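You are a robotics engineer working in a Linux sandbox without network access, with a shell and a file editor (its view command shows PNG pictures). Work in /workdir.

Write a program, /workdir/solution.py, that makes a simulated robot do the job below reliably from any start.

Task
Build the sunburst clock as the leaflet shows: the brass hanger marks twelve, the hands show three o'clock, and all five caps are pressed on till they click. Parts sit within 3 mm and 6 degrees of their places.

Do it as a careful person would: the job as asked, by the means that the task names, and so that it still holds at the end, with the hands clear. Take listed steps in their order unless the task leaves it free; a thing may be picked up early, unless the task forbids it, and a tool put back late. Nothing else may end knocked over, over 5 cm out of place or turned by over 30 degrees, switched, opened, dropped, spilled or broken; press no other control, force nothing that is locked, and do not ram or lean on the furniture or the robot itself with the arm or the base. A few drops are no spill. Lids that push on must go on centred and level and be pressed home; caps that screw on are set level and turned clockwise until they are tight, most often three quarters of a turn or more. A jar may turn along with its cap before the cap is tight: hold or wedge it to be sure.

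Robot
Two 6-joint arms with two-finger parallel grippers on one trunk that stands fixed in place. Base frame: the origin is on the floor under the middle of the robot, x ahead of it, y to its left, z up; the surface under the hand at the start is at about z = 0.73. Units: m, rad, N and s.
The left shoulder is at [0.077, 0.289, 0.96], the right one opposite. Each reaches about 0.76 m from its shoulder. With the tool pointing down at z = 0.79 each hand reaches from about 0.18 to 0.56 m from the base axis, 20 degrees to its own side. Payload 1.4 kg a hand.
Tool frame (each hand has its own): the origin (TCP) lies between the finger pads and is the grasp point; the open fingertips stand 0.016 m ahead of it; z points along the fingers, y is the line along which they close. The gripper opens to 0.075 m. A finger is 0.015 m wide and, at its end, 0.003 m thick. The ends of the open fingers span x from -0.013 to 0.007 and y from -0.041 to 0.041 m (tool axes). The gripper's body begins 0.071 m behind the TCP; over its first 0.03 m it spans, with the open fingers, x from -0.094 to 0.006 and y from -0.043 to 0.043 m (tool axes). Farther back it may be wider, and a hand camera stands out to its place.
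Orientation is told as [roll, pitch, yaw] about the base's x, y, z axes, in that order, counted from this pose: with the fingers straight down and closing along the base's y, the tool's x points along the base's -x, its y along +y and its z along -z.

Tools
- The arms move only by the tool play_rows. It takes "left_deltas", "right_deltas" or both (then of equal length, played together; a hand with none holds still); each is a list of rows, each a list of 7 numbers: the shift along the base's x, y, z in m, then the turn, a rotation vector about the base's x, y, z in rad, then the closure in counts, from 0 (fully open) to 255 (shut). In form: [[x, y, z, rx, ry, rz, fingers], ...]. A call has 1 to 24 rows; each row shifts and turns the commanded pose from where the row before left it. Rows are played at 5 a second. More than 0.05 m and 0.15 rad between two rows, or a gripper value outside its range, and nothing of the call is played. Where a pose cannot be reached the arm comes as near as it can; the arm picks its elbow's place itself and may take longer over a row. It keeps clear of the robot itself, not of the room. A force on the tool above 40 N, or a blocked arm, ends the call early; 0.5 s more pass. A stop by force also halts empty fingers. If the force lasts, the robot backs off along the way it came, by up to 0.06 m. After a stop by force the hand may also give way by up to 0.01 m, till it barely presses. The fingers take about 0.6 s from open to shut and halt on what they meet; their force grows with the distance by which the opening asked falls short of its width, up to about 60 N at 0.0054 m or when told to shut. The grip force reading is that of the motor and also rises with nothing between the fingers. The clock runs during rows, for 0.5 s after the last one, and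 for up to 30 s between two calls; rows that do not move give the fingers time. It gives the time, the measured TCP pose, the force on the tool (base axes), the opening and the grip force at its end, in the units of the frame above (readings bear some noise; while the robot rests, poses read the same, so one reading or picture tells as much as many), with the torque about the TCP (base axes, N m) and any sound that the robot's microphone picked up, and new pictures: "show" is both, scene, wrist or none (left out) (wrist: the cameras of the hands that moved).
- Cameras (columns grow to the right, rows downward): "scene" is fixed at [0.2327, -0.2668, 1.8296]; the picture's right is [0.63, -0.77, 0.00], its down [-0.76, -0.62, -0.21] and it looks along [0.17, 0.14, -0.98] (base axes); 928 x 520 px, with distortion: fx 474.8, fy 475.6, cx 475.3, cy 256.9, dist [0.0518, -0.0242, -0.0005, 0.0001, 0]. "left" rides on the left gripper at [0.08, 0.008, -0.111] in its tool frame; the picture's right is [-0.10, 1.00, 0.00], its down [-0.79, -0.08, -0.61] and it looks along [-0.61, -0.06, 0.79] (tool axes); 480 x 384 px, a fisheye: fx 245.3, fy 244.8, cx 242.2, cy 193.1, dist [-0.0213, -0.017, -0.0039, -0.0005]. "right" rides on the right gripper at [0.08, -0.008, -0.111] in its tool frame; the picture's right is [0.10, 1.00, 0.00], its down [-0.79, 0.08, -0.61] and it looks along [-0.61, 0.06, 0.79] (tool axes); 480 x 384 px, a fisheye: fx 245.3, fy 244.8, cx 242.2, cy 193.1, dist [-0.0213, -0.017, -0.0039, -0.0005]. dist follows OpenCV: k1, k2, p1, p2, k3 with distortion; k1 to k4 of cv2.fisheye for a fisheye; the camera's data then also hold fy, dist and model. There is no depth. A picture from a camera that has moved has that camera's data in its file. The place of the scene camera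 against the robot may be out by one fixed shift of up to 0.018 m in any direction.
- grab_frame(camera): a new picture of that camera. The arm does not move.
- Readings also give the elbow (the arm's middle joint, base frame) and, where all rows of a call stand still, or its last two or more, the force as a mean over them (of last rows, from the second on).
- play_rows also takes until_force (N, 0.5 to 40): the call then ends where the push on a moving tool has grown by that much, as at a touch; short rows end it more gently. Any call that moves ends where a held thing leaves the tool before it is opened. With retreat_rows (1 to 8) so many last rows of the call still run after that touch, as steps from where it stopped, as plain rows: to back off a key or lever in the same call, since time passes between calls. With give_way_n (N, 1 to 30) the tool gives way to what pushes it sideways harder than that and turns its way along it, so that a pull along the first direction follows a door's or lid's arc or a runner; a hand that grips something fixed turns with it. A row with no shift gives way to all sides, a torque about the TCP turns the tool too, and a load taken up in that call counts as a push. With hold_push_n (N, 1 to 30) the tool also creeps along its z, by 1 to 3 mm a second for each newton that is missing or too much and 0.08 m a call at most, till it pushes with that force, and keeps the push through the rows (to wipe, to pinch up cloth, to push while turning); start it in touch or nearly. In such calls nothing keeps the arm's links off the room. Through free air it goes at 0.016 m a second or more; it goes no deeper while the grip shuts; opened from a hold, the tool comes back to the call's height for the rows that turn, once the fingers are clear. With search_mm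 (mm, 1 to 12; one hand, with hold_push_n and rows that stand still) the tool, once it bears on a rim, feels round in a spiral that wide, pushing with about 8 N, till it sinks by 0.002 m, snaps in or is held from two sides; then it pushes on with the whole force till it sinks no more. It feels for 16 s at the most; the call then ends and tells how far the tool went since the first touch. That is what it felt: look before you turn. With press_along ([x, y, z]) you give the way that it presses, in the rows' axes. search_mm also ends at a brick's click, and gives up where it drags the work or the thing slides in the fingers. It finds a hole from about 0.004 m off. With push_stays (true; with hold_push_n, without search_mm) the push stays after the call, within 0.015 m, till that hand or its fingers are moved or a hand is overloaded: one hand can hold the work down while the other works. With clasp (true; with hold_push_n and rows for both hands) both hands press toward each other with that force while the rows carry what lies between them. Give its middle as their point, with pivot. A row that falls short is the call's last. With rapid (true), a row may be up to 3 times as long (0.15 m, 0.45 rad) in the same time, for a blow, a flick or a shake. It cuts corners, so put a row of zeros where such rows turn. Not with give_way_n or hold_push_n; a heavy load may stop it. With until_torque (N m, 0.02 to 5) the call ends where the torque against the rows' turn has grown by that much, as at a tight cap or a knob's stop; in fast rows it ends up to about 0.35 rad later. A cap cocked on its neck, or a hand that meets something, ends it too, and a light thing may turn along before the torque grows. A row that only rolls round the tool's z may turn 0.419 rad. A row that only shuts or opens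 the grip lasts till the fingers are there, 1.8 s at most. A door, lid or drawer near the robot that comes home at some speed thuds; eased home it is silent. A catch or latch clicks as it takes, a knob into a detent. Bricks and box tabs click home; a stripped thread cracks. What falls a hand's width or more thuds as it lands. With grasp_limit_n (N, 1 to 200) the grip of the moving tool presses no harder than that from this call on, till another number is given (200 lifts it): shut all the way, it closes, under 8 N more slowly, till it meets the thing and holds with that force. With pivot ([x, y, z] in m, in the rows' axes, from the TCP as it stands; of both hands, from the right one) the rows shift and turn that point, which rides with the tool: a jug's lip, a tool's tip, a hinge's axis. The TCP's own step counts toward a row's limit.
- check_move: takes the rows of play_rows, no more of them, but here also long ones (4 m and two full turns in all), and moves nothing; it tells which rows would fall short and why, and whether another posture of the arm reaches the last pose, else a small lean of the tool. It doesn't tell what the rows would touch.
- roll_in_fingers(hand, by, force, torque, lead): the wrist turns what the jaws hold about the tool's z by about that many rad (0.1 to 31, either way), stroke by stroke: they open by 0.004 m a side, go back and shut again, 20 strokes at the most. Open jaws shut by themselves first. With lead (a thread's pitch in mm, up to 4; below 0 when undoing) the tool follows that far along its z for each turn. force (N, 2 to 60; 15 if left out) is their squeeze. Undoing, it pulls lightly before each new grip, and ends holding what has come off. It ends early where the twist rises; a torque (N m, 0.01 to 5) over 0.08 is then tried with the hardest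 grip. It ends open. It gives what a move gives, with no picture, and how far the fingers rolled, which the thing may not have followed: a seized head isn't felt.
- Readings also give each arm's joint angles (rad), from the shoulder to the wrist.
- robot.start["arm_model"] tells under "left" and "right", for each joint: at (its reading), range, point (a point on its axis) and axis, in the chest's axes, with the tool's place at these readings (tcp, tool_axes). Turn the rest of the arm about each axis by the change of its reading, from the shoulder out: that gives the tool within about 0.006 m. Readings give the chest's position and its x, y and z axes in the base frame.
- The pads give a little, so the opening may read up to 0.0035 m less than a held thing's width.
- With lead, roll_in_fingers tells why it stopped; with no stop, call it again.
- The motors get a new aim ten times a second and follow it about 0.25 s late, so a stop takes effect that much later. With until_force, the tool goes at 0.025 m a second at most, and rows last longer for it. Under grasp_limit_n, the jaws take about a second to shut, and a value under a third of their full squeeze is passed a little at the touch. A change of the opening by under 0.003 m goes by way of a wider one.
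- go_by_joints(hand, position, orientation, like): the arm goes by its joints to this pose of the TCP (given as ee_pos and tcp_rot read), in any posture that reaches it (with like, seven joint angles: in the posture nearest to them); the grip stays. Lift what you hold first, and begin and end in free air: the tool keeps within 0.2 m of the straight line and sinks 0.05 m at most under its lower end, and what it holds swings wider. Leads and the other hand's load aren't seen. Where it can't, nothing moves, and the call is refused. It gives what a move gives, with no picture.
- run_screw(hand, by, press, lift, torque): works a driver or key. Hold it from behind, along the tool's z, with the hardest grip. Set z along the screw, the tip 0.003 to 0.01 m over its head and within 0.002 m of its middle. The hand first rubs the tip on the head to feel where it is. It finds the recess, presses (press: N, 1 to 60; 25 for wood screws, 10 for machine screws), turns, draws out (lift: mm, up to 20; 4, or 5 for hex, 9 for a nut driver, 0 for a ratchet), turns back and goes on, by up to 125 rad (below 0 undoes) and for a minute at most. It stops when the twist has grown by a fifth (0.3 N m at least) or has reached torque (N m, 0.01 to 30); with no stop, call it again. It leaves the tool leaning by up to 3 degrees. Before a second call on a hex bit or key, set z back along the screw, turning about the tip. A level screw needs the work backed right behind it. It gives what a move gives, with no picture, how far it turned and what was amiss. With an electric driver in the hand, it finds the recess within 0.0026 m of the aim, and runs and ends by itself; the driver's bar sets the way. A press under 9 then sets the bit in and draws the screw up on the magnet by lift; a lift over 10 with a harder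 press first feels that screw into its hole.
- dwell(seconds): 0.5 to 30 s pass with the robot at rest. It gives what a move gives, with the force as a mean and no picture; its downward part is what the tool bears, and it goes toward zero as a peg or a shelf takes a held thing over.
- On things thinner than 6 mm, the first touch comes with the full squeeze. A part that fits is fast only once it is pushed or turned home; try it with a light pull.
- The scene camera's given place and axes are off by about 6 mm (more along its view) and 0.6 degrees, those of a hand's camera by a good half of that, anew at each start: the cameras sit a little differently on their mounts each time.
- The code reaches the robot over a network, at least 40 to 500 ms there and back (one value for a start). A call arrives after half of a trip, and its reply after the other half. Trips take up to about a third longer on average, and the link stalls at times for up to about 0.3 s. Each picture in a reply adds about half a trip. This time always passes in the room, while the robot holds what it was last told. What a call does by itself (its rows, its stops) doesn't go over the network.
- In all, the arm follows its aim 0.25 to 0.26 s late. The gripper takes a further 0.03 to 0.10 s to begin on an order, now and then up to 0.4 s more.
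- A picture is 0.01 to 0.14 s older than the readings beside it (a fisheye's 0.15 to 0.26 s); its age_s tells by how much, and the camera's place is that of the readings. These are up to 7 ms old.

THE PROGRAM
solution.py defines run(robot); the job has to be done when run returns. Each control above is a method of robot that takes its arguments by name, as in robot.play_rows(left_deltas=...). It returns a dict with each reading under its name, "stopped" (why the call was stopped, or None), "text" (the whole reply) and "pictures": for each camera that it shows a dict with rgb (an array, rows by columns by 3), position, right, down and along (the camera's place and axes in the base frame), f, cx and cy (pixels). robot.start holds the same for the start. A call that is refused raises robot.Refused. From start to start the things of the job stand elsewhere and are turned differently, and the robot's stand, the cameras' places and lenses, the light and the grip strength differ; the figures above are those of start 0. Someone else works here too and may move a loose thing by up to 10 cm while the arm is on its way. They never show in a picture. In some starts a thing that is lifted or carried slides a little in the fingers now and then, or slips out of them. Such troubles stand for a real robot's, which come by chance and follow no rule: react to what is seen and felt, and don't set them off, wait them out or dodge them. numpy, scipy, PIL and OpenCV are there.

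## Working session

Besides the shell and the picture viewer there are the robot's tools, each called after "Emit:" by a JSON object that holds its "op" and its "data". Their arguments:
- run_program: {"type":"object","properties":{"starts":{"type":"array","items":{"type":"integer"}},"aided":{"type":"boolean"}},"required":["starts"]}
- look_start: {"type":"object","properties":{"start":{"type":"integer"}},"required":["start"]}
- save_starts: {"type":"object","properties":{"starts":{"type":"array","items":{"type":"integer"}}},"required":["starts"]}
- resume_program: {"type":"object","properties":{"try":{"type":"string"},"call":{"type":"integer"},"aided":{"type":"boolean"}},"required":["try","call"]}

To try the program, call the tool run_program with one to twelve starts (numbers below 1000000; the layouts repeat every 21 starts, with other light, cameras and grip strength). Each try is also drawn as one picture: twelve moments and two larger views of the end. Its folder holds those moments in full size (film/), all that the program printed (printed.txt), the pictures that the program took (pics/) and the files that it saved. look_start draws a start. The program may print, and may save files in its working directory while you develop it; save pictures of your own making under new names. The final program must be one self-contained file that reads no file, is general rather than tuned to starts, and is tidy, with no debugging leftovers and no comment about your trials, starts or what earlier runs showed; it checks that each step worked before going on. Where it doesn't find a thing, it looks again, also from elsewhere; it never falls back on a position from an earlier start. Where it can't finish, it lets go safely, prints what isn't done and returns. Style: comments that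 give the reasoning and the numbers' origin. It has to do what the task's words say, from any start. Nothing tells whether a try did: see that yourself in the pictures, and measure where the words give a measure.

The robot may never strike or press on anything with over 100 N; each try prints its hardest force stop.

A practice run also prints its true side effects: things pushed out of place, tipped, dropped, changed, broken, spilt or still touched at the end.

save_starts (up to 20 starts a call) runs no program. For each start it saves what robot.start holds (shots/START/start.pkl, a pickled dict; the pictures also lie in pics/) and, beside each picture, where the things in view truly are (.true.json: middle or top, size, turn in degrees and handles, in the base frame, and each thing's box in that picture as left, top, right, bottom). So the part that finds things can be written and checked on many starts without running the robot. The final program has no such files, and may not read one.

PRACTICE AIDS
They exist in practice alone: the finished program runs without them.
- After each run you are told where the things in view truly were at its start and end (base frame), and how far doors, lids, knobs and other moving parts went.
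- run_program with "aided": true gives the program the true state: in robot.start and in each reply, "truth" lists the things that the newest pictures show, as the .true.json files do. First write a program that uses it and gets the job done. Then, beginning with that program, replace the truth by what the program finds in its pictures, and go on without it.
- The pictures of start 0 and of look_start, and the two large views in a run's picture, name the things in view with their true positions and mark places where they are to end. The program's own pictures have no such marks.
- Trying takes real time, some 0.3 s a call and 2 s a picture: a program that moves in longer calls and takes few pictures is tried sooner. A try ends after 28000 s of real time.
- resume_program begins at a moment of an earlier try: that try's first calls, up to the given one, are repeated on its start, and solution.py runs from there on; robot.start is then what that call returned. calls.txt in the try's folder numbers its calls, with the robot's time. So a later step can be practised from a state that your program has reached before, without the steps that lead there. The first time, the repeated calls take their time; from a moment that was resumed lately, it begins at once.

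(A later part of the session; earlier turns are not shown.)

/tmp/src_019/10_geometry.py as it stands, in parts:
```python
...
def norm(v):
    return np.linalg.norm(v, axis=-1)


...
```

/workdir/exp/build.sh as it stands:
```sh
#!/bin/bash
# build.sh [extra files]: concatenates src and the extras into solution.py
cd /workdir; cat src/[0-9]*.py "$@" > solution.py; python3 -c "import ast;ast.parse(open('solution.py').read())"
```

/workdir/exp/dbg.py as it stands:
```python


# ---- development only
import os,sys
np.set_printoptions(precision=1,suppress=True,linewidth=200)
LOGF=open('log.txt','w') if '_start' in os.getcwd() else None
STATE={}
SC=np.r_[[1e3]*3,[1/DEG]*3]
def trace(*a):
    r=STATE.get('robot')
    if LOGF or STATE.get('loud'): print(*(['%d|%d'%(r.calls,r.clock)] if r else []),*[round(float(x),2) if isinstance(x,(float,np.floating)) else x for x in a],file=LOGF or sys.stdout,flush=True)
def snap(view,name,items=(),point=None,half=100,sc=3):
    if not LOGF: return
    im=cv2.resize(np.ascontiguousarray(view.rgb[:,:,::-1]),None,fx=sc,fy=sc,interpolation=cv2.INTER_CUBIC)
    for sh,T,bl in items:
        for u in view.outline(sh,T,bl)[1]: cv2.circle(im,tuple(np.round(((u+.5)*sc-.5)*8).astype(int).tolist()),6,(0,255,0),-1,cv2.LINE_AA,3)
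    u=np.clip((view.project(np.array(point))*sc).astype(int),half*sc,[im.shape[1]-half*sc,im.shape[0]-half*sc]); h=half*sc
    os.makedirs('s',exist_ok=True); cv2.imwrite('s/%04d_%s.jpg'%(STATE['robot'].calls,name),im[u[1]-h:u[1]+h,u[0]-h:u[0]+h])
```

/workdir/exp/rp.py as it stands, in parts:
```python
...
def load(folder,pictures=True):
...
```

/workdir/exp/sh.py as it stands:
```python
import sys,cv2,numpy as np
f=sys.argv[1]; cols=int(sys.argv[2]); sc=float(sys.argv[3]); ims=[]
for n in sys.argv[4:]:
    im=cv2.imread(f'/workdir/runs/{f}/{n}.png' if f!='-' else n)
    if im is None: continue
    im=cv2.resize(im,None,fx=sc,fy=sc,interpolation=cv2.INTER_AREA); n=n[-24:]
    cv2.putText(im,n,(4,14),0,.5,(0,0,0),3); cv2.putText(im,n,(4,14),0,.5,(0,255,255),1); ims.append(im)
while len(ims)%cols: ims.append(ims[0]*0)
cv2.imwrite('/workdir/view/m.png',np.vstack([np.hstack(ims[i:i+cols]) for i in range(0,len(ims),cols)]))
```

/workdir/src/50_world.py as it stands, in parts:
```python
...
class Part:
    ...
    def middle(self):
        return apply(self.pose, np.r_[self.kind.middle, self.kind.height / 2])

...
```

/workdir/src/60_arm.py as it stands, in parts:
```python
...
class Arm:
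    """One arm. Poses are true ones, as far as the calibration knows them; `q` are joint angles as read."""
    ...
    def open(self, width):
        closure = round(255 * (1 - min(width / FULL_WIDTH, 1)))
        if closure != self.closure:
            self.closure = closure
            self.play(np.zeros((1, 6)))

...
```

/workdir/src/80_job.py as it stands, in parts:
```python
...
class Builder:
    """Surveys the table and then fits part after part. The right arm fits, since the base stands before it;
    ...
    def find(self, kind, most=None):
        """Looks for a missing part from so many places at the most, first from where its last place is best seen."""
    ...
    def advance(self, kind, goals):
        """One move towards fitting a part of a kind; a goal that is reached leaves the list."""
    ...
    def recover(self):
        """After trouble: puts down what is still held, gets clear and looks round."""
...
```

View /workdir/view/m.png

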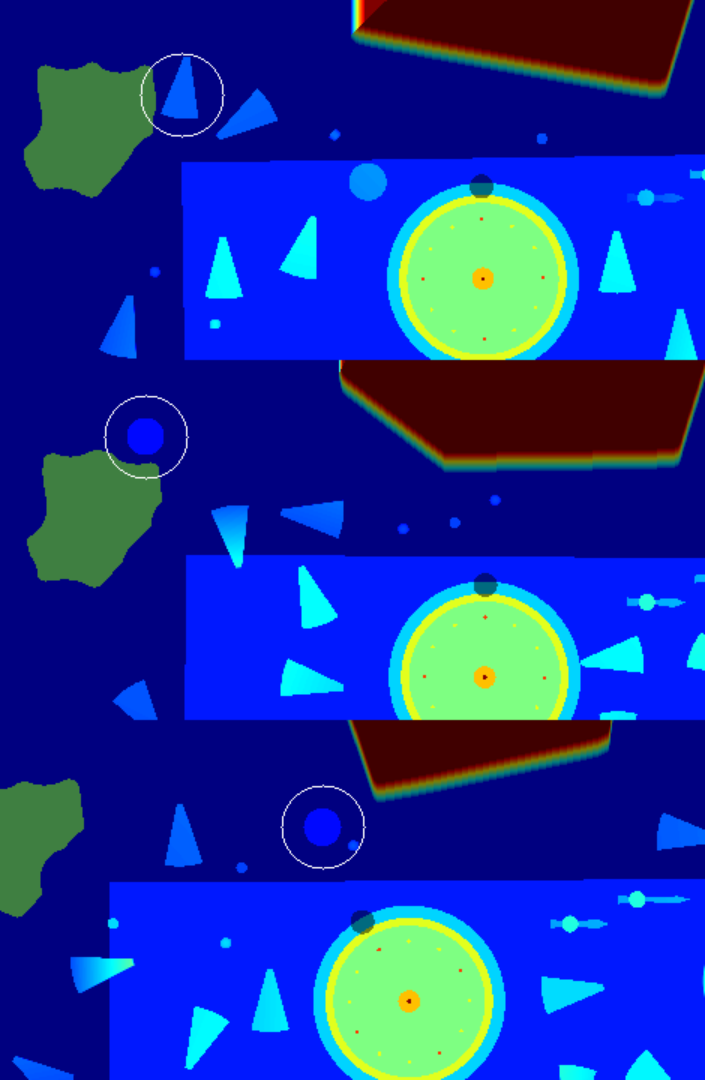

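```bash
cd /workdir && python - <<'E'
import json,glob
S=set()
for f in glob.glob('shots/*/pics/*.true.json'):
    for t in json.load(open(f))['things']:
        if not any(k in t['name'] for k in('wedge','cap','rosette','hand')): S.add((t['name'],str(t.get('size')),str(t.get('foot_top_z')),str(t.get('centre') and [round(x,2) for x in t['centre']])))
for s in sorted(S)[:30]: print(s)
E
```

```text
(no output)
```

```bash
cd /workdir && cat > exp/sel.py <<'E'


# ---- development only: a part of the job, chosen by the start's number
import json
SEL = json.load(open('/workdir/exp/sel.json')).get(os.getcwd().split('start')[-1], {})
_steps = leaflet_steps
def leaflet_steps(clock):
    s = _steps(clock)
    if not SEL: return s
    return [(k, [g[i] for i in pick]) for (k, g), pick in zip(s, SEL['steps']) if pick]
_loose = Builder.loose
def loose(self, kind):
    parts = _loose(self, kind)
    if getattr(self, 'only', None): return [p for p in parts if p is self.only or p not in self.others]
    if SEL.get('hard') and len(parts) > 1:
        busy = [p for p in parts if getattr(p, 'chosen', False)]
        if not busy:
            p = max(parts, key=lambda p: (p.kind is not p.kind.upright) + min(norm(p.middle[:2] - a.chain.root[:2]) for a in self.arms)); p.chosen = True
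            busy = [p]
        return busy
    return parts
Builder.loose = loose
_play = Arm.play
def play(self, rows, **o):
    if STATE['robot'].clock > SEL.get('until', 900 if SEL else 3000): raise SystemExit('time')
    return _play(self, rows, **o)
Arm.play = play
_survey = Builder.survey
def survey(self):
    _survey(self)
    if not SEL.get('far'): return
    # bring the riskiest parts in, without fitting them
    steps = _steps(self.world.clock)
    for part in sorted(self.world.parts, key=lambda p: -self.plan(p, []).risk)[:SEL['far']]:
        kind = part.kind.upright; goals = [g for k, g in steps if k is kind][0]
        self.only, self.others = part, list(self.world.parts)
        for n in range(7):
            try:
                if not self.loose(kind): self.find(kind, 3)
                if not self.loose(kind): trace('FAR lost'); break
                plan = min((self.plan(p, goals) for p in self.loose(kind)), key=lambda p: p.cost)
                if plan.direct and plan.cost < 3.5: trace('FAR ok', n); break
                self.advance(kind, goals)
            except Trouble as e:
                trace('TROUBLE', e); self.recover()
        else: trace('FAR failed')
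    self.only = None
Builder.survey = survey
E
python - <<'E'
import json
caps={"steps":[[],[],[],[0,1,2,3],[],[],[],[0]]}
d={str(s):{"steps":[],"far":3} for s in (4,5,10,12,16,19,6,8)}
d.update({str(s):caps for s in (2,7,9)})
d["3"]={"steps":[[0,1,2,3],[],[],[0,1,2,3],[0],[0],[0],[0]],"until":1000}
json.dump(d,open('/workdir/exp/sel.json','w'))
E
exp/build.sh exp/dbg.py exp/sel.py exp/rec.py; python exp/sh.py - 1 1 start0/pics/000_scene.png
```

```text
(no output)
```

View /workdir/view/m.png

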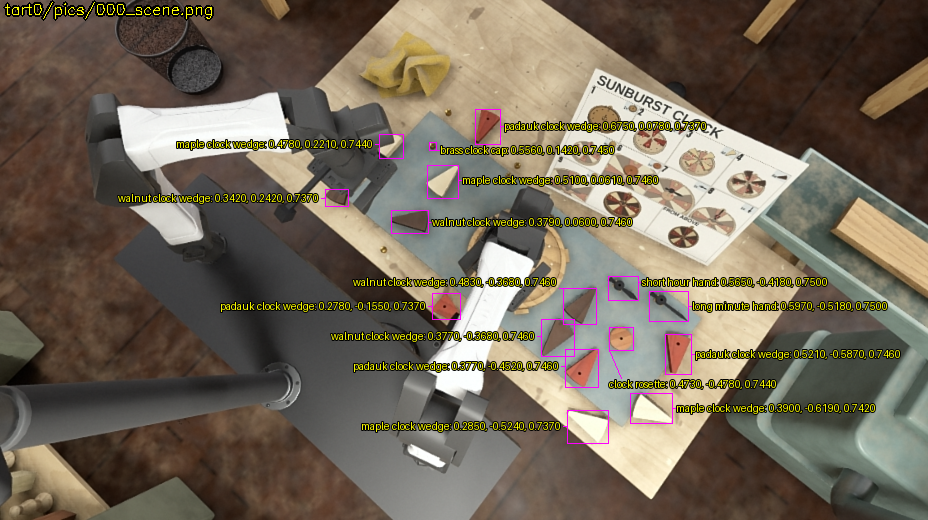

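Emit:
{"op": "run_program", "data": {"starts": [4,5,10,12,16,19,6,8,2,7,9,3], "aided": true}}

```text
start 4: the program ran to its end; ended at 458 s after 209 calls; force stops 0; side effects: none; picture: runs/020_start4/film.png
truly, at the start (base frame, m): padauk clock wedge middle [0.648, 0.117, 0.742], turned 146.0 degrees; maple clock wedge middle [0.409, -0.458, 0.746], turned -125.0 degrees; walnut clock wedge middle [0.667, -0.033, 0.737], turned 89.0 degrees; padauk clock wedge middle [0.676, -0.478, 0.737], turned -49.0 degrees; maple clock wedge middle [0.464, -0.014, 0.746], turned -15.0 degrees; walnut clock wedge middle [0.273, -0.527, 0.737], turned 59.0 degrees; padauk clock wedge middle [0.317, 0.068, 0.746], turned 17.0 degrees; maple clock wedge middle [0.267, -0.358, 0.737], turned -79.0 degrees; walnut clock wedge middle [0.297, 0.208, 0.74], turned -64.0 degrees; padauk clock wedge middle [0.415, -0.627, 0.742], turned 69.0 degrees; maple clock wedge middle [0.483, 0.072, 0.746], turned 0.0 degrees; walnut clock wedge middle [0.483, -0.368, 0.746], turned 180.0 degrees; clock rosette middle [0.65, -0.145, 0.735], turned -172.0 degrees; short hour hand middle [0.565, -0.418, 0.75], turned -90.0 degrees; long minute hand middle [0.597, -0.518, 0.75], turned -90.0 degrees; brass clock cap middle [0.379, 0.223, 0.736], turned 131.0 degrees
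truly, at the end (base frame, m): padauk clock wedge middle [0.651, 0.124, 0.742], turned 159.0 degrees; maple clock wedge middle [0.409, -0.458, 0.746], turned -125.0 degrees; walnut clock wedge middle [0.679, 0.06, 0.737], turned 122.0 degrees; padauk clock wedge middle [0.664, -0.456, 0.737], turned -37.0 degrees; maple clock wedge middle [0.464, -0.014, 0.746], turned -15.0 degrees; walnut clock wedge middle [0.273, -0.527, 0.737], turned 59.0 degrees; padauk clock wedge middle [0.317, 0.068, 0.746], turned 17.0 degrees; maple clock wedge middle [0.267, -0.358, 0.737], turned -79.0 degrees; walnut clock wedge middle [0.297, 0.208, 0.74], turned -64.0 degrees; padauk clock wedge middle [0.415, -0.627, 0.742], turned 69.0 degrees; maple clock wedge middle [0.483, 0.072, 0.746], turned 0.0 degrees; walnut clock wedge middle [0.483, -0.368, 0.746], turned 180.0 degrees; clock rosette middle [0.463, -0.19, 0.778], turned -175.0 degrees; short hour hand middle [0.565, -0.418, 0.75], turned -90.0 degrees; long minute hand middle [0.597, -0.518, 0.75], turned -90.0 degrees; brass clock cap middle [0.379, 0.223, 0.736], turned 131.0 degrees
cpu 18

start 5: the program ran to its end; ended at 455 s after 194 calls; force stops 0; side effects: none; picture: runs/020_start5/film.png
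truly, at the start (base frame, m): padauk clock wedge middle [0.277, 0.124, 0.737], turned 61.0 degrees; maple clock wedge middle [0.354, -0.522, 0.746], turned 53.0 degrees; walnut clock wedge middle [0.368, 0.304, 0.737], turned -124.0 degrees; padauk clock wedge middle [0.49, -0.623, 0.742], turned 87.0 degrees; maple clock wedge middle [0.687, 0.113, 0.737], turned -177.0 degrees; walnut clock wedge middle [0.335, -0.407, 0.746], turned -10.0 degrees; padauk clock wedge middle [0.465, -0.004, 0.746], turned 180.0 degrees; maple clock wedge middle [0.683, -0.564, 0.737], turned 83.0 degrees; walnut clock wedge middle [0.51, 0.219, 0.745], turned 102.0 degrees; padauk clock wedge middle [0.381, -0.629, 0.737], turned 7.0 degrees; maple clock wedge middle [0.414, 0.089, 0.746], turned -24.0 degrees; walnut clock wedge middle [0.475, -0.409, 0.746], turned 98.0 degrees; clock rosette middle [0.297, -0.274, 0.735], turned 7.0 degrees; short hour hand middle [0.565, -0.418, 0.75], turned -90.0 degrees; long minute hand middle [0.597, -0.518, 0.75], turned -90.0 degrees; brass clock cap middle [0.543, 0.054, 0.745], turned -31.0 degrees
truly, at the end (base frame, m): padauk clock wedge middle [0.277, 0.124, 0.737], turned 61.0 degrees; maple clock wedge middle [0.354, -0.522, 0.746], turned 53.0 degrees; walnut clock wedge middle [0.368, 0.304, 0.737], turned -124.0 degrees; padauk clock wedge middle [0.49, -0.623, 0.742], turned 87.0 degrees; maple clock wedge middle [0.387, -0.012, 0.746], turned 119.0 degrees; walnut clock wedge middle [0.335, -0.407, 0.746], turned -10.0 degrees; padauk clock wedge middle [0.465, -0.004, 0.746], turned 180.0 degrees; maple clock wedge middle [0.445, -0.494, 0.746], turned 120.0 degrees; walnut clock wedge middle [0.51, 0.219, 0.745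], turned 102.0 degrees; padauk clock wedge middle [0.381, -0.629, 0.737], turned 7.0 degrees; maple clock wedge middle [0.414, 0.089, 0.746], turned -24.0 degrees; walnut clock wedge middle [0.475, -0.409, 0.746], turned 98.0 degrees; clock rosette middle [0.297, -0.274, 0.735], turned 7.0 degrees; short hour hand middle [0.565, -0.418, 0.75], turned -90.0 degrees; long minute hand middle [0.584, -0.529, 0.746], turned -85.0 degrees; brass clock cap middle [0.543, 0.054, 0.745], turned -31.0 degrees
cpu 22

start 10: the program ran to its end; ended at 298 s after 142 calls; force stops 0; side effects: none; picture: runs/020_start10/film.png
truly, at the start (base frame, m): padauk clock wedge middle [0.679, 0.027, 0.737], turned -58.0 degrees; maple clock wedge middle [0.379, -0.747, 0.737], turned -18.0 degrees; walnut clock wedge middle [0.328, -0.105, 0.746], turned 103.0 degrees; padauk clock wedge middle [0.483, -0.552, 0.746], turned 0.0 degrees; maple clock wedge middle [0.483, 0.056, 0.746], turned 180.0 degrees; walnut clock wedge middle [0.281, -0.37, 0.737], turned 84.0 degrees; padauk clock wedge middle [0.316, -0.017, 0.744], turned 178.0 degrees; maple clock wedge middle [0.349, -0.646, 0.746], turned -160.0 degrees; walnut clock wedge middle [0.408, 0.19, 0.737], turned 167.0 degrees; padauk clock wedge middle [0.377, -0.552, 0.746], turned 180.0 degrees; maple clock wedge middle [0.51, -0.054, 0.746], turned 164.0 degrees; walnut clock wedge middle [0.483, -0.468, 0.746], turned 180.0 degrees; clock rosette middle [0.594, -0.139, 0.744], turned -4.0 degrees; short hour hand middle [0.565, -0.518, 0.75], turned -90.0 degrees; long minute hand middle [0.597, -0.618, 0.75], turned -90.0 degrees; brass clock cap middle [0.659, -0.094, 0.736], turned 159.0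 degrees
truly, at the end (base frame, m): padauk clock wedge middle [0.693, 0.034, 0.737], turned -46.0 degrees; maple clock wedge middle [0.379, -0.747, 0.737], turned -18.0 degrees; walnut clock wedge middle [0.328, -0.105, 0.746], turned 103.0 degrees; padauk clock wedge middle [0.483, -0.552, 0.746], turned 0.0 degrees; maple clock wedge middle [0.483, 0.056, 0.746], turned 180.0 degrees; walnut clock wedge middle [0.281, -0.37, 0.737], turned 84.0 degrees; padauk clock wedge middle [0.316, -0.017, 0.744], turned 178.0 degrees; maple clock wedge middle [0.349, -0.646, 0.746], turned -160.0 degrees; walnut clock wedge middle [0.408, 0.19, 0.737], turned 167.0 degrees; padauk clock wedge middle [0.377, -0.552, 0.746], turned 180.0 degrees; maple clock wedge middle [0.51, -0.054, 0.746], turned 164.0 degrees; walnut clock wedge middle [0.483, -0.468, 0.746], turned 180.0 degrees; clock rosette middle [0.535, -0.127, 0.744], turned -4.0 degrees; short hour hand middle [0.565, -0.518, 0.75], turned -90.0 degrees; long minute hand middle [0.46, -0.615, 0.743], turned -29.0 degrees; brass clock cap middle [0.659, -0.094, 0.736], turned 159.0 degrees
cpu 13

start 12: the program ran to its end; ended at 381 s after 155 calls; force stops 0; side effects: none; picture: runs/020_start12/film.png
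truly, at the start (base frame, m): padauk clock wedge middle [0.48, 0.248, 0.737], turned -12.0 degrees; maple clock wedge middle [0.36, -0.621, 0.746], turned -39.0 degrees; walnut clock wedge middle [0.455, -0.061, 0.746], turned 151.0 degrees; padauk clock wedge middle [0.655, -0.572, 0.737], turned -94.0 degrees; maple clock wedge middle [0.678, 0.047, 0.737], turned -85.0 degrees; walnut clock wedge middle [0.377, -0.418, 0.746], turned 0.0 degrees; padauk clock wedge middle [0.285, -0.034, 0.737], turned 74.0 degrees; maple clock wedge middle [0.478, -0.66, 0.743], turned -117.0 degrees; walnut clock wedge middle [0.335, 0.142, 0.746], turned -114.0 degrees; padauk clock wedge middle [0.377, -0.502, 0.746], turned 180.0 degrees; maple clock wedge middle [0.485, 0.076, 0.746], turned -3.0 degrees; walnut clock wedge middle [0.646, -0.456, 0.74], turned 95.0 degrees; clock rosette middle [0.67, -0.084, 0.735], turned 95.0 degrees; short hour hand middle [0.565, -0.468, 0.75], turned -90.0 degrees; long minute hand middle [0.597, -0.568, 0.75], turned -90.0 degrees; brass clock cap middle [0.62, -0.021, 0.745], turned -16.0 degrees
truly, at the end (base frame, m): padauk clock wedge middle [0.48, 0.248, 0.737], turned -12.0 degrees; maple clock wedge middle [0.36, -0.621, 0.746], turned -39.0 degrees; walnut clock wedge middle [0.455, -0.061, 0.746], turned 151.0 degrees; padauk clock wedge middle [0.66, -0.54, 0.737], turned -87.0 degrees; maple clock wedge middle [0.681, 0.045, 0.737], turned -85.0 degrees; walnut clock wedge middle [0.377, -0.418, 0.746], turned 0.0 degrees; padauk clock wedge middle [0.285, -0.034, 0.737], turned 74.0 degrees; maple clock wedge middle [0.478, -0.66, 0.743], turned -117.0 degrees; walnut clock wedge middle [0.335, 0.142, 0.746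], turned -114.0 degrees; padauk clock wedge middle [0.377, -0.502, 0.746], turned 180.0 degrees; maple clock wedge middle [0.485, 0.076, 0.746], turned -3.0 degrees; walnut clock wedge middle [0.611, -0.43, 0.746], turned 104.0 degrees; clock rosette middle [0.67, -0.084, 0.735], turned 95.0 degrees; short hour hand middle [0.565, -0.468, 0.75], turned -90.0 degrees; long minute hand middle [0.597, -0.568, 0.75], turned -90.0 degrees; brass clock cap middle [0.62, -0.021, 0.745], turned -16.0 degrees
cpu 20

start 16: the program ran to its end; ended at 317 s after 173 calls; force stops 0; side effects: none; picture: runs/020_start16/film.png
truly, at the start (base frame, m): padauk clock wedge middle [0.474, 0.007, 0.746], turned 75.0 degrees; maple clock wedge middle [0.687, -0.6, 0.737], turned 119.0 degrees; walnut clock wedge middle [0.377, -0.012, 0.746], turned 0.0 degrees; padauk clock wedge middle [0.391, -0.379, 0.746], turned 89.0 degrees; maple clock wedge middle [0.501, 0.147, 0.746], turned 23.0 degrees; walnut clock wedge middle [0.507, -0.55, 0.746], turned 46.0 degrees; padauk clock wedge middle [0.321, 0.196, 0.746], turned -25.0 degrees; maple clock wedge middle [0.652, -0.424, 0.742], turned -1.0 degrees; walnut clock wedge middle [0.444, 0.237, 0.737], turned 170.0 degrees; padauk clock wedge middle [0.324, -0.646, 0.737], turned 32.0 degrees; maple clock wedge middle [0.688, 0.068, 0.737], turned -173.0 degrees; walnut clock wedge middle [0.481, -0.372, 0.746], turned -18.0 degrees; clock rosette middle [0.307, -0.436, 0.74], turned -98.0 degrees; short hour hand middle [0.565, -0.418, 0.75], turned -90.0 degrees; long minute hand middle [0.597, -0.518, 0.75], turned -90.0 degrees; brass clock cap middle [0.651, 0.007, 0.736], turned -96.0 degrees
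truly, at the end (base frame, m): padauk clock wedge middle [0.474, 0.007, 0.746], turned 75.0 degrees; maple clock wedge middle [0.428, -0.497, 0.746], turned -149.0 degrees; walnut clock wedge middle [0.377, -0.012, 0.746], turned 0.0 degrees; padauk clock wedge middle [0.391, -0.379, 0.746], turned 89.0 degrees; maple clock wedge middle [0.501, 0.147, 0.746], turned 23.0 degrees; walnut clock wedge middle [0.507, -0.55, 0.746], turned 46.0 degrees; padauk clock wedge middle [0.321, 0.196, 0.746], turned -25.0 degrees; maple clock wedge middle [0.652, -0.424, 0.742], turned -1.0 degrees; walnut clock wedge middle [0.444, 0.237, 0.737], turned 170.0 degrees; padauk clock wedge middle [0.324, -0.646, 0.737], turned 32.0 degrees; maple clock wedge middle [0.399, 0.072, 0.746], turned 121.0 degrees; walnut clock wedge middle [0.481, -0.372, 0.746], turned -18.0 degrees; clock rosette middle [0.307, -0.436, 0.74], turned -98.0 degrees; short hour hand middle [0.565, -0.418, 0.75], turned -90.0 degrees; long minute hand middle [0.597, -0.518, 0.75], turned -90.0 degrees; brass clock cap middle [0.436, -0.423, 0.745], turned 141.0 degrees
cpu 13

start 19: the program ran to its end; ended at 358 s after 168 calls; force stops 0; side effects: none; picture: runs/020_start19/film.png
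truly, at the start (base frame, m): padauk clock wedge middle [0.483, -0.012, 0.746], turned 180.0 degrees; maple clock wedge middle [0.464, -0.603, 0.742], turned 8.0 degrees; walnut clock wedge middle [0.381, 0.159, 0.746], turned -17.0 degrees; padauk clock wedge middle [0.433, -0.379, 0.746], turned -178.0 degrees; maple clock wedge middle [0.265, 0.072, 0.737], turned -69.0 degrees; walnut clock wedge middle [0.64, -0.245, 0.741], turned 89.0 degrees; padauk clock wedge middle [0.377, 0.072, 0.746], turned 180.0 degrees; maple clock wedge middle [0.355, -0.621, 0.737], turned -38.0 degrees; walnut clock wedge middle [0.502, 0.26, 0.737], turned -65.0 degrees; padauk clock wedge middle [0.306, -0.406, 0.743], turned -121.0 degrees; maple clock wedge middle [0.547, 0.077, 0.746], turned 138.0 degrees; walnut clock wedge middle [0.282, -0.274, 0.74], turned 32.0 degrees; clock rosette middle [0.743, -0.439, 0.735], turned 63.0 degrees; short hour hand middle [0.565, -0.418, 0.75], turned -90.0 degrees; long minute hand middle [0.597, -0.518, 0.75], turned -90.0 degrees; brass clock cap middle [0.499, 0.151, 0.745], turned -49.0 degrees
truly, at the end (base frame, m): padauk clock wedge middle [0.483, -0.012, 0.746], turned 180.0 degrees; maple clock wedge middle [0.464, -0.603, 0.742], turned 9.0 degrees; walnut clock wedge middle [0.381, 0.159, 0.746], turned -17.0 degrees; padauk clock wedge middle [0.433, -0.379, 0.746], turned -178.0 degrees; maple clock wedge middle [0.265, 0.072, 0.737], turned -69.0 degrees; walnut clock wedge middle [0.617, -0.252, 0.746], turned 129.0 degrees; padauk clock wedge middle [0.377, 0.072, 0.746], turned 180.0 degrees; maple clock wedge middle [0.355, -0.621, 0.737], turned -38.0 degrees; walnut clock wedge middle [0.502, 0.26,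 0.737], turned -65.0 degrees; padauk clock wedge middle [0.306, -0.406, 0.743], turned -121.0 degrees; maple clock wedge middle [0.547, 0.077, 0.746], turned 138.0 degrees; walnut clock wedge middle [0.282, -0.274, 0.74], turned 32.0 degrees; clock rosette middle [0.464, -0.478, 0.744], turned 3.0 degrees; short hour hand middle [0.565, -0.418, 0.75], turned -90.0 degrees; long minute hand middle [0.597, -0.518, 0.75], turned -90.0 degrees; brass clock cap middle [0.499, 0.151, 0.745], turned -49.0 degrees
cpu 19

start 6: the program ran to its end; ended at 357 s after 183 calls; force stops 0; side effects: none; picture: runs/020_start6/film.png
truly, at the start (base frame, m): padauk clock wedge middle [0.483, -0.012, 0.746], turned 180.0 degrees; maple clock wedge middle [0.357, -0.552, 0.746], turned 102.0 degrees; walnut clock wedge middle [0.293, -0.16, 0.737], turned 124.0 degrees; padauk clock wedge middle [0.668, -0.556, 0.737], turned -106.0 degrees; maple clock wedge middle [0.652, 0.124, 0.74], turned -98.0 degrees; walnut clock wedge middle [0.297, -0.448, 0.742], turned -151.0 degrees; padauk clock wedge middle [0.377, 0.072, 0.746], turned 180.0 degrees; maple clock wedge middle [0.466, -0.472, 0.746], turned -115.0 degrees; walnut clock wedge middle [0.377, 0.156, 0.746], turned 0.0 degrees; padauk clock wedge middle [0.429, -0.657, 0.737], turned -159.0 degrees; maple clock wedge middle [0.522, 0.122, 0.746], turned 135.0 degrees; walnut clock wedge middle [0.483, -0.368, 0.746], turned 180.0 degrees; clock rosette middle [0.674, -0.194, 0.735], turned 18.0 degrees; short hour hand middle [0.565, -0.418, 0.75], turned -90.0 degrees; long minute hand middle [0.597, -0.518, 0.75], turned -90.0 degrees; brass clock cap middle [0.332, 0.237, 0.736],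 turned 21.0 degrees
truly, at the end (base frame, m): padauk clock wedge middle [0.483, -0.012, 0.746], turned 180.0 degrees; maple clock wedge middle [0.357, -0.552, 0.746], turned 102.0 degrees; walnut clock wedge middle [0.293, -0.16, 0.737], turned 124.0 degrees; padauk clock wedge middle [0.443, -0.49, 0.76], turned 34.0 degrees; maple clock wedge middle [0.375, -0.012, 0.746], turned -89.0 degrees; walnut clock wedge middle [0.297, -0.449, 0.742], turned -151.0 degrees; padauk clock wedge middle [0.377, 0.072, 0.746], turned 180.0 degrees; maple clock wedge middle [0.467, -0.474, 0.746], turned -113.0 degrees; walnut clock wedge middle [0.377, 0.156, 0.746], turned 0.0 degrees; padauk clock wedge middle [0.429, -0.657, 0.737], turned -159.0 degrees; maple clock wedge middle [0.522, 0.122, 0.746], turned 135.0 degrees; walnut clock wedge middle [0.483, -0.368, 0.746], turned 180.0 degrees; clock rosette middle [0.674, -0.194, 0.735], turned 18.0 degrees; short hour hand middle [0.565, -0.418, 0.75], turned -90.0 degrees; long minute hand middle [0.596, -0.516, 0.75], turned -92.0 degrees; brass clock cap middle [0.332, 0.237, 0.736], turned 21.0 degrees
cpu 26

start 8: the program ran to its end; ended at 313 s after 150 calls; force stops 0; side effects: none; picture: runs/020_start8/film.png
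truly, at the start (base frame, m): padauk clock wedge middle [0.679, 0.151, 0.737], turned -65.0 degrees; maple clock wedge middle [0.331, -0.573, 0.746], turned 98.0 degrees; walnut clock wedge middle [0.274, -0.086, 0.737], turned -74.0 degrees; padauk clock wedge middle [0.418, -0.487, 0.746], turned 79.0 degrees; maple clock wedge middle [0.649, 0.037, 0.742], turned -133.0 degrees; walnut clock wedge middle [0.294, -0.468, 0.742], turned -36.0 degrees; padauk clock wedge middle [0.377, 0.072, 0.746], turned 180.0 degrees; maple clock wedge middle [0.499, -0.62, 0.737], turned 1.0 degrees; walnut clock wedge middle [0.336, 0.236, 0.742], turned -65.0 degrees; padauk clock wedge middle [0.263, -0.356, 0.737], turned -62.0 degrees; maple clock wedge middle [0.488, 0.014, 0.746], turned -57.0 degrees; walnut clock wedge middle [0.483, -0.368, 0.746], turned 180.0 degrees; clock rosette middle [0.67, -0.583, 0.735], turned -39.0 degrees; short hour hand middle [0.565, -0.418, 0.75], turned -90.0 degrees; long minute hand middle [0.597, -0.518, 0.75], turned -90.0 degrees; brass clock cap middle [0.303, 0.037, 0.736], turned -93.0 degrees
truly, at the end (base frame, m): padauk clock wedge middle [0.679, 0.151, 0.737], turned -65.0 degrees; maple clock wedge middle [0.331, -0.573, 0.746], turned 98.0 degrees; walnut clock wedge middle [0.274, -0.086, 0.737], turned -74.0 degrees; padauk clock wedge middle [0.418, -0.487, 0.746], turned 79.0 degrees; maple clock wedge middle [0.402, 0.024, 0.746], turned -149.0 degrees; walnut clock wedge middle [0.294, -0.468, 0.742], turned -36.0 degrees; padauk clock wedge middle [0.377, 0.072, 0.746], turned 180.0 degrees; maple clock wedge middle [0.499, -0.62, 0.737], turned 1.0 degrees; walnut clock wedge middle [0.336, 0.236, 0.742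], turned -65.0 degrees; padauk clock wedge middle [0.263, -0.356, 0.737], turned -62.0 degrees; maple clock wedge middle [0.488, 0.014, 0.746], turned -57.0 degrees; walnut clock wedge middle [0.483, -0.368, 0.746], turned 180.0 degrees; clock rosette middle [0.499, -0.5, 0.744], turned -81.0 degrees; short hour hand middle [0.565, -0.418, 0.75], turned -90.0 degrees; long minute hand middle [0.597, -0.518, 0.75], turned -90.0 degrees; brass clock cap middle [0.303, 0.037, 0.736], turned -93.0 degrees
cpu 20

start 2: the program ran to its end; ended at 477 s after 267 calls; force stops 0; side effects: none; picture: runs/020_start2/film.png
truly, at the start (base frame, m): padauk clock wedge middle [0.708, 0.157, 0.737], turned 130.0 degrees; maple clock wedge middle [0.3, -0.59, 0.741], turned -18.0 degrees; walnut clock wedge middle [0.628, 0.002, 0.746], turned -147.0 degrees; padauk clock wedge middle [0.489, -0.381, 0.746], turned -29.0 degrees; maple clock wedge middle [0.51, 0.231, 0.743], turned 136.0 degrees; walnut clock wedge middle [0.377, -0.368, 0.746], turned 0.0 degrees; padauk clock wedge middle [0.34, -0.007, 0.746], turned 97.0 degrees; maple clock wedge middle [0.667, -0.447, 0.737], turned -109.0 degrees; walnut clock wedge middle [0.384, 0.196, 0.746], turned 85.0 degrees; padauk clock wedge middle [0.318, -0.451, 0.745], turned -147.0 degrees; maple clock wedge middle [0.498, -0.017, 0.746], turned -9.0 degrees; walnut clock wedge middle [0.482, -0.595, 0.745], turned -171.0 degrees; clock rosette middle [0.656, -0.247, 0.735], turned -166.0 degrees; short hour hand middle [0.565, -0.418, 0.75], turned -90.0 degrees; long minute hand middle [0.597, -0.518, 0.75], turned -90.0 degrees; brass clock cap middle [0.423, 0.128, 0.745], turned 64.0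 degrees
truly, at the end (base frame, m): padauk clock wedge middle [0.708, 0.157, 0.737], turned 130.0 degrees; maple clock wedge middle [0.3, -0.59, 0.741], turned -18.0 degrees; walnut clock wedge middle [0.628, 0.002, 0.746], turned -147.0 degrees; padauk clock wedge middle [0.489, -0.381, 0.746], turned -29.0 degrees; maple clock wedge middle [0.494, 0.328, 0.737], turned 142.0 degrees; walnut clock wedge middle [0.377, -0.368, 0.746], turned 0.0 degrees; padauk clock wedge middle [0.34, -0.007, 0.746], turned 97.0 degrees; maple clock wedge middle [0.667, -0.447, 0.737], turned -109.0 degrees; walnut clock wedge middle [0.384, 0.196, 0.746], turned 85.0 degrees; padauk clock wedge middle [0.317, -0.451, 0.745], turned -147.0 degrees; maple clock wedge middle [0.498, -0.017, 0.746], turned -9.0 degrees; walnut clock wedge middle [0.482, -0.595, 0.745], turned -171.0 degrees; clock rosette middle [0.656, -0.247, 0.735], turned -166.0 degrees; short hour hand middle [0.565, -0.418, 0.75], turned -90.0 degrees; long minute hand middle [0.597, -0.518, 0.75], turned -90.0 degrees; brass clock cap middle [0.463, -0.11, 0.781], turned 33.0 degrees
the fingers missed the cap
cpu 17

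start 7: the program ran to its end; ended at 488 s after 277 calls; force stops 0; side effects: none; picture: runs/020_start7/film.png
truly, at the start (base frame, m): padauk clock wedge middle [0.48, 0.277, 0.737], turned -105.0 degrees; maple clock wedge middle [0.377, -0.536, 0.746], turned 0.0 degrees; walnut clock wedge middle [0.329, -0.02, 0.747], turned -151.0 degrees; padauk clock wedge middle [0.483, -0.452, 0.746], turned 0.0 degrees; maple clock wedge middle [0.661, 0.089, 0.74], turned -123.0 degrees; walnut clock wedge middle [0.307, -0.454, 0.743], turned -176.0 degrees; padauk clock wedge middle [0.377, 0.072, 0.746], turned 180.0 degrees; maple clock wedge middle [0.393, -0.636, 0.737], turned 100.0 degrees; walnut clock wedge middle [0.439, 0.152, 0.746], turned -23.0 degrees; padauk clock wedge middle [0.51, -0.625, 0.74], turned 36.0 degrees; maple clock wedge middle [0.49, 0.016, 0.746], turned 23.0 degrees; walnut clock wedge middle [0.442, -0.362, 0.746], turned -102.0 degrees; clock rosette middle [0.632, -0.397, 0.742], turned -45.0 degrees; short hour hand middle [0.565, -0.418, 0.75], turned -90.0 degrees; long minute hand middle [0.597, -0.518, 0.75], turned -90.0 degrees; brass clock cap middle [0.574, 0.236, 0.736], turned 85.0 degrees
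truly, at the end (base frame, m): padauk clock wedge middle [0.48, 0.277, 0.737], turned -105.0 degrees; maple clock wedge middle [0.377, -0.536, 0.746], turned 0.0 degrees; walnut clock wedge middle [0.329, -0.02, 0.747], turned -151.0 degrees; padauk clock wedge middle [0.483, -0.452, 0.746], turned 0.0 degrees; maple clock wedge middle [0.661, 0.089, 0.74], turned -123.0 degrees; walnut clock wedge middle [0.307, -0.454, 0.743], turned -176.0 degrees; padauk clock wedge middle [0.377, 0.072, 0.746], turned 180.0 degrees; maple clock wedge middle [0.393, -0.636, 0.737], turned 100.0 degrees; walnut clock wedge middle [0.439, 0.152, 0.746], turned -23.0 degrees; padauk clock wedge middle [0.51, -0.625, 0.74], turned 36.0 degrees; maple clock wedge middle [0.49, 0.016, 0.746], turned 23.0 degrees; walnut clock wedge middle [0.442, -0.362, 0.746], turned -102.0 degrees; clock rosette middle [0.632, -0.397, 0.742], turned -45.0 degrees; short hour hand middle [0.565, -0.418, 0.75], turned -90.0 degrees; long minute hand middle [0.597, -0.518, 0.75], turned -90.0 degrees; brass clock cap middle [0.543, -0.19, 0.781], turned -180.0 degrees
cpu 15

start 9: the program ran to its end; ended at 773 s after 463 calls; force stops 0; side effects: none; picture: runs/020_start9/film.png
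truly, at the start (base frame, m): padauk clock wedge middle [0.483, -0.012, 0.746], turned 180.0 degrees; maple clock wedge middle [0.35, -0.521, 0.746], turned 126.0 degrees; walnut clock wedge middle [0.377, -0.012, 0.746], turned 0.0 degrees; padauk clock wedge middle [0.333, -0.4, 0.746], turned 46.0 degrees; maple clock wedge middle [0.517, 0.15, 0.746], turned 38.0 degrees; walnut clock wedge middle [0.322, -0.645, 0.737], turned 80.0 degrees; padauk clock wedge middle [0.377, 0.072, 0.746], turned 180.0 degrees; maple clock wedge middle [0.468, -0.479, 0.746], turned 177.0 degrees; walnut clock wedge middle [0.337, 0.159, 0.746], turned -113.0 degrees; padauk clock wedge middle [0.498, -0.609, 0.741], turned 172.0 degrees; maple clock wedge middle [0.272, -0.133, 0.737], turned 64.0 degrees; walnut clock wedge middle [0.483, -0.368, 0.746], turned 180.0 degrees; clock rosette middle [0.659, -0.193, 0.735], turned 143.0 degrees; short hour hand middle [0.565, -0.418, 0.75], turned -90.0 degrees; long minute hand middle [0.597, -0.518, 0.75], turned -90.0 degrees; brass clock cap middle [0.664, -0.078, 0.736], turned -76.0 degrees
truly, at the end (base frame, m): padauk clock wedge middle [0.483, -0.012, 0.746], turned 180.0 degrees; maple clock wedge middle [0.35, -0.521, 0.746], turned 126.0 degrees; walnut clock wedge middle [0.377, -0.012, 0.746], turned 0.0 degrees; padauk clock wedge middle [0.333, -0.4, 0.746], turned 46.0 degrees; maple clock wedge middle [0.517, 0.15, 0.746], turned 38.0 degrees; walnut clock wedge middle [0.322, -0.645, 0.737], turned 80.0 degrees; padauk clock wedge middle [0.377, 0.072, 0.746], turned 180.0 degrees; maple clock wedge middle [0.468, -0.479, 0.746], turned 177.0 degrees; walnut clock wedge middle [0.337, 0.159, 0.746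], turned -113.0 degrees; padauk clock wedge middle [0.498, -0.609, 0.741], turned 172.0 degrees; maple clock wedge middle [0.272, -0.133, 0.737], turned 64.0 degrees; walnut clock wedge middle [0.483, -0.368, 0.746], turned 180.0 degrees; clock rosette middle [0.659, -0.193, 0.735], turned 143.0 degrees; short hour hand middle [0.565, -0.418, 0.75], turned -90.0 degrees; long minute hand middle [0.597, -0.518, 0.75], turned -90.0 degrees; brass clock cap middle [0.543, -0.19, 0.781], turned -77.0 degrees
the cap is out of reach
the fingers missed the cap
the cap is out of reach
the cap is out of reach
the cap is out of reach
the cap is out of reach
the cap is out of reach
the cap is out of reach
the cap is out of reach
the cap is out of reach
the cap is out of reach
the cap is out of reach
the cap is out of reach
the cap is out of reach
the cap is out of reach
the cap is out of reach
the cap is out of reach
the cap is out of reach
Not done: cap on the arbor
cpu 36

start 3: the program ran to its end; ended at 1001 s after 510 calls; force stops 0; side effects: none; picture: runs/020_start3/film.png
truly, at the start (base frame, m): padauk clock wedge middle [0.289, -0.23, 0.742], turned 25.0 degrees; maple clock wedge middle [0.277, -0.373, 0.737], turned 87.0 degrees; walnut clock wedge middle [0.305, -0.015, 0.743], turned -21.0 degrees; padauk clock wedge middle [0.501, -0.416, 0.746], turned -87.0 degrees; maple clock wedge middle [0.544, 0.092, 0.746], turned -63.0 degrees; walnut clock wedge middle [0.394, -0.65, 0.737], turned -153.0 degrees; padauk clock wedge middle [0.286, 0.096, 0.737], turned 96.0 degrees; maple clock wedge middle [0.483, -0.536, 0.746], turned 180.0 degrees; walnut clock wedge middle [0.451, 0.089, 0.746], turned -73.0 degrees; padauk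 clock wedge middle [0.381, -0.397, 0.746], turned -116.0 degrees; maple clock wedge middle [0.433, 0.227, 0.741], turned -180.0 degrees; walnut clock wedge middle [0.53, -0.615, 0.737], turned -16.0 degrees; clock rosette middle [0.655, -0.302, 0.735], turned -68.0 degrees; short hour hand middle [0.565, -0.418, 0.75], turned -90.0 degrees; long minute hand middle [0.597, -0.518, 0.75], turned -90.0 degrees; brass clock cap middle [0.407, -0.039, 0.745], turned 124.0 degrees
truly, at the end (base frame, m): padauk clock wedge middle [0.404, -0.191, 0.768], turned -180.0 degrees; maple clock wedge middle [0.277, -0.373, 0.737], turned 87.0 degrees; walnut clock wedge middle [0.305, -0.015, 0.743], turned -21.0 degrees; padauk clock wedge middle [0.462, -0.133, 0.768], turned 90.0 degrees; maple clock wedge middle [0.544, 0.092, 0.746], turned -63.0 degrees; walnut clock wedge middle [0.394, -0.65, 0.737], turned -153.0 degrees; padauk clock wedge middle [0.52, -0.191, 0.768], turned 0.0 degrees; maple clock wedge middle [0.483, -0.536, 0.746], turned 180.0 degrees; walnut clock wedge middle [0.451, 0.088, 0.746], turned -73.0 degrees; padauk clock wedge middle [0.463, -0.248, 0.768], turned -90.0 degrees; maple clock wedge middle [0.434, 0.227, 0.741], turned -179.0 degrees; walnut clock wedge middle [0.53, -0.615, 0.737], turned -16.0 degrees; clock rosette middle [0.462, -0.19, 0.78], turned -68.0 degrees; short hour hand middle [0.463, -0.203, 0.789], turned -90.0 degrees; long minute hand middle [0.597, -0.518, 0.75], turned -90.0 degrees; brass clock cap middle [0.383, -0.19, 0.781], turned 110.0 degrees
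cut off time
cpu 28
```

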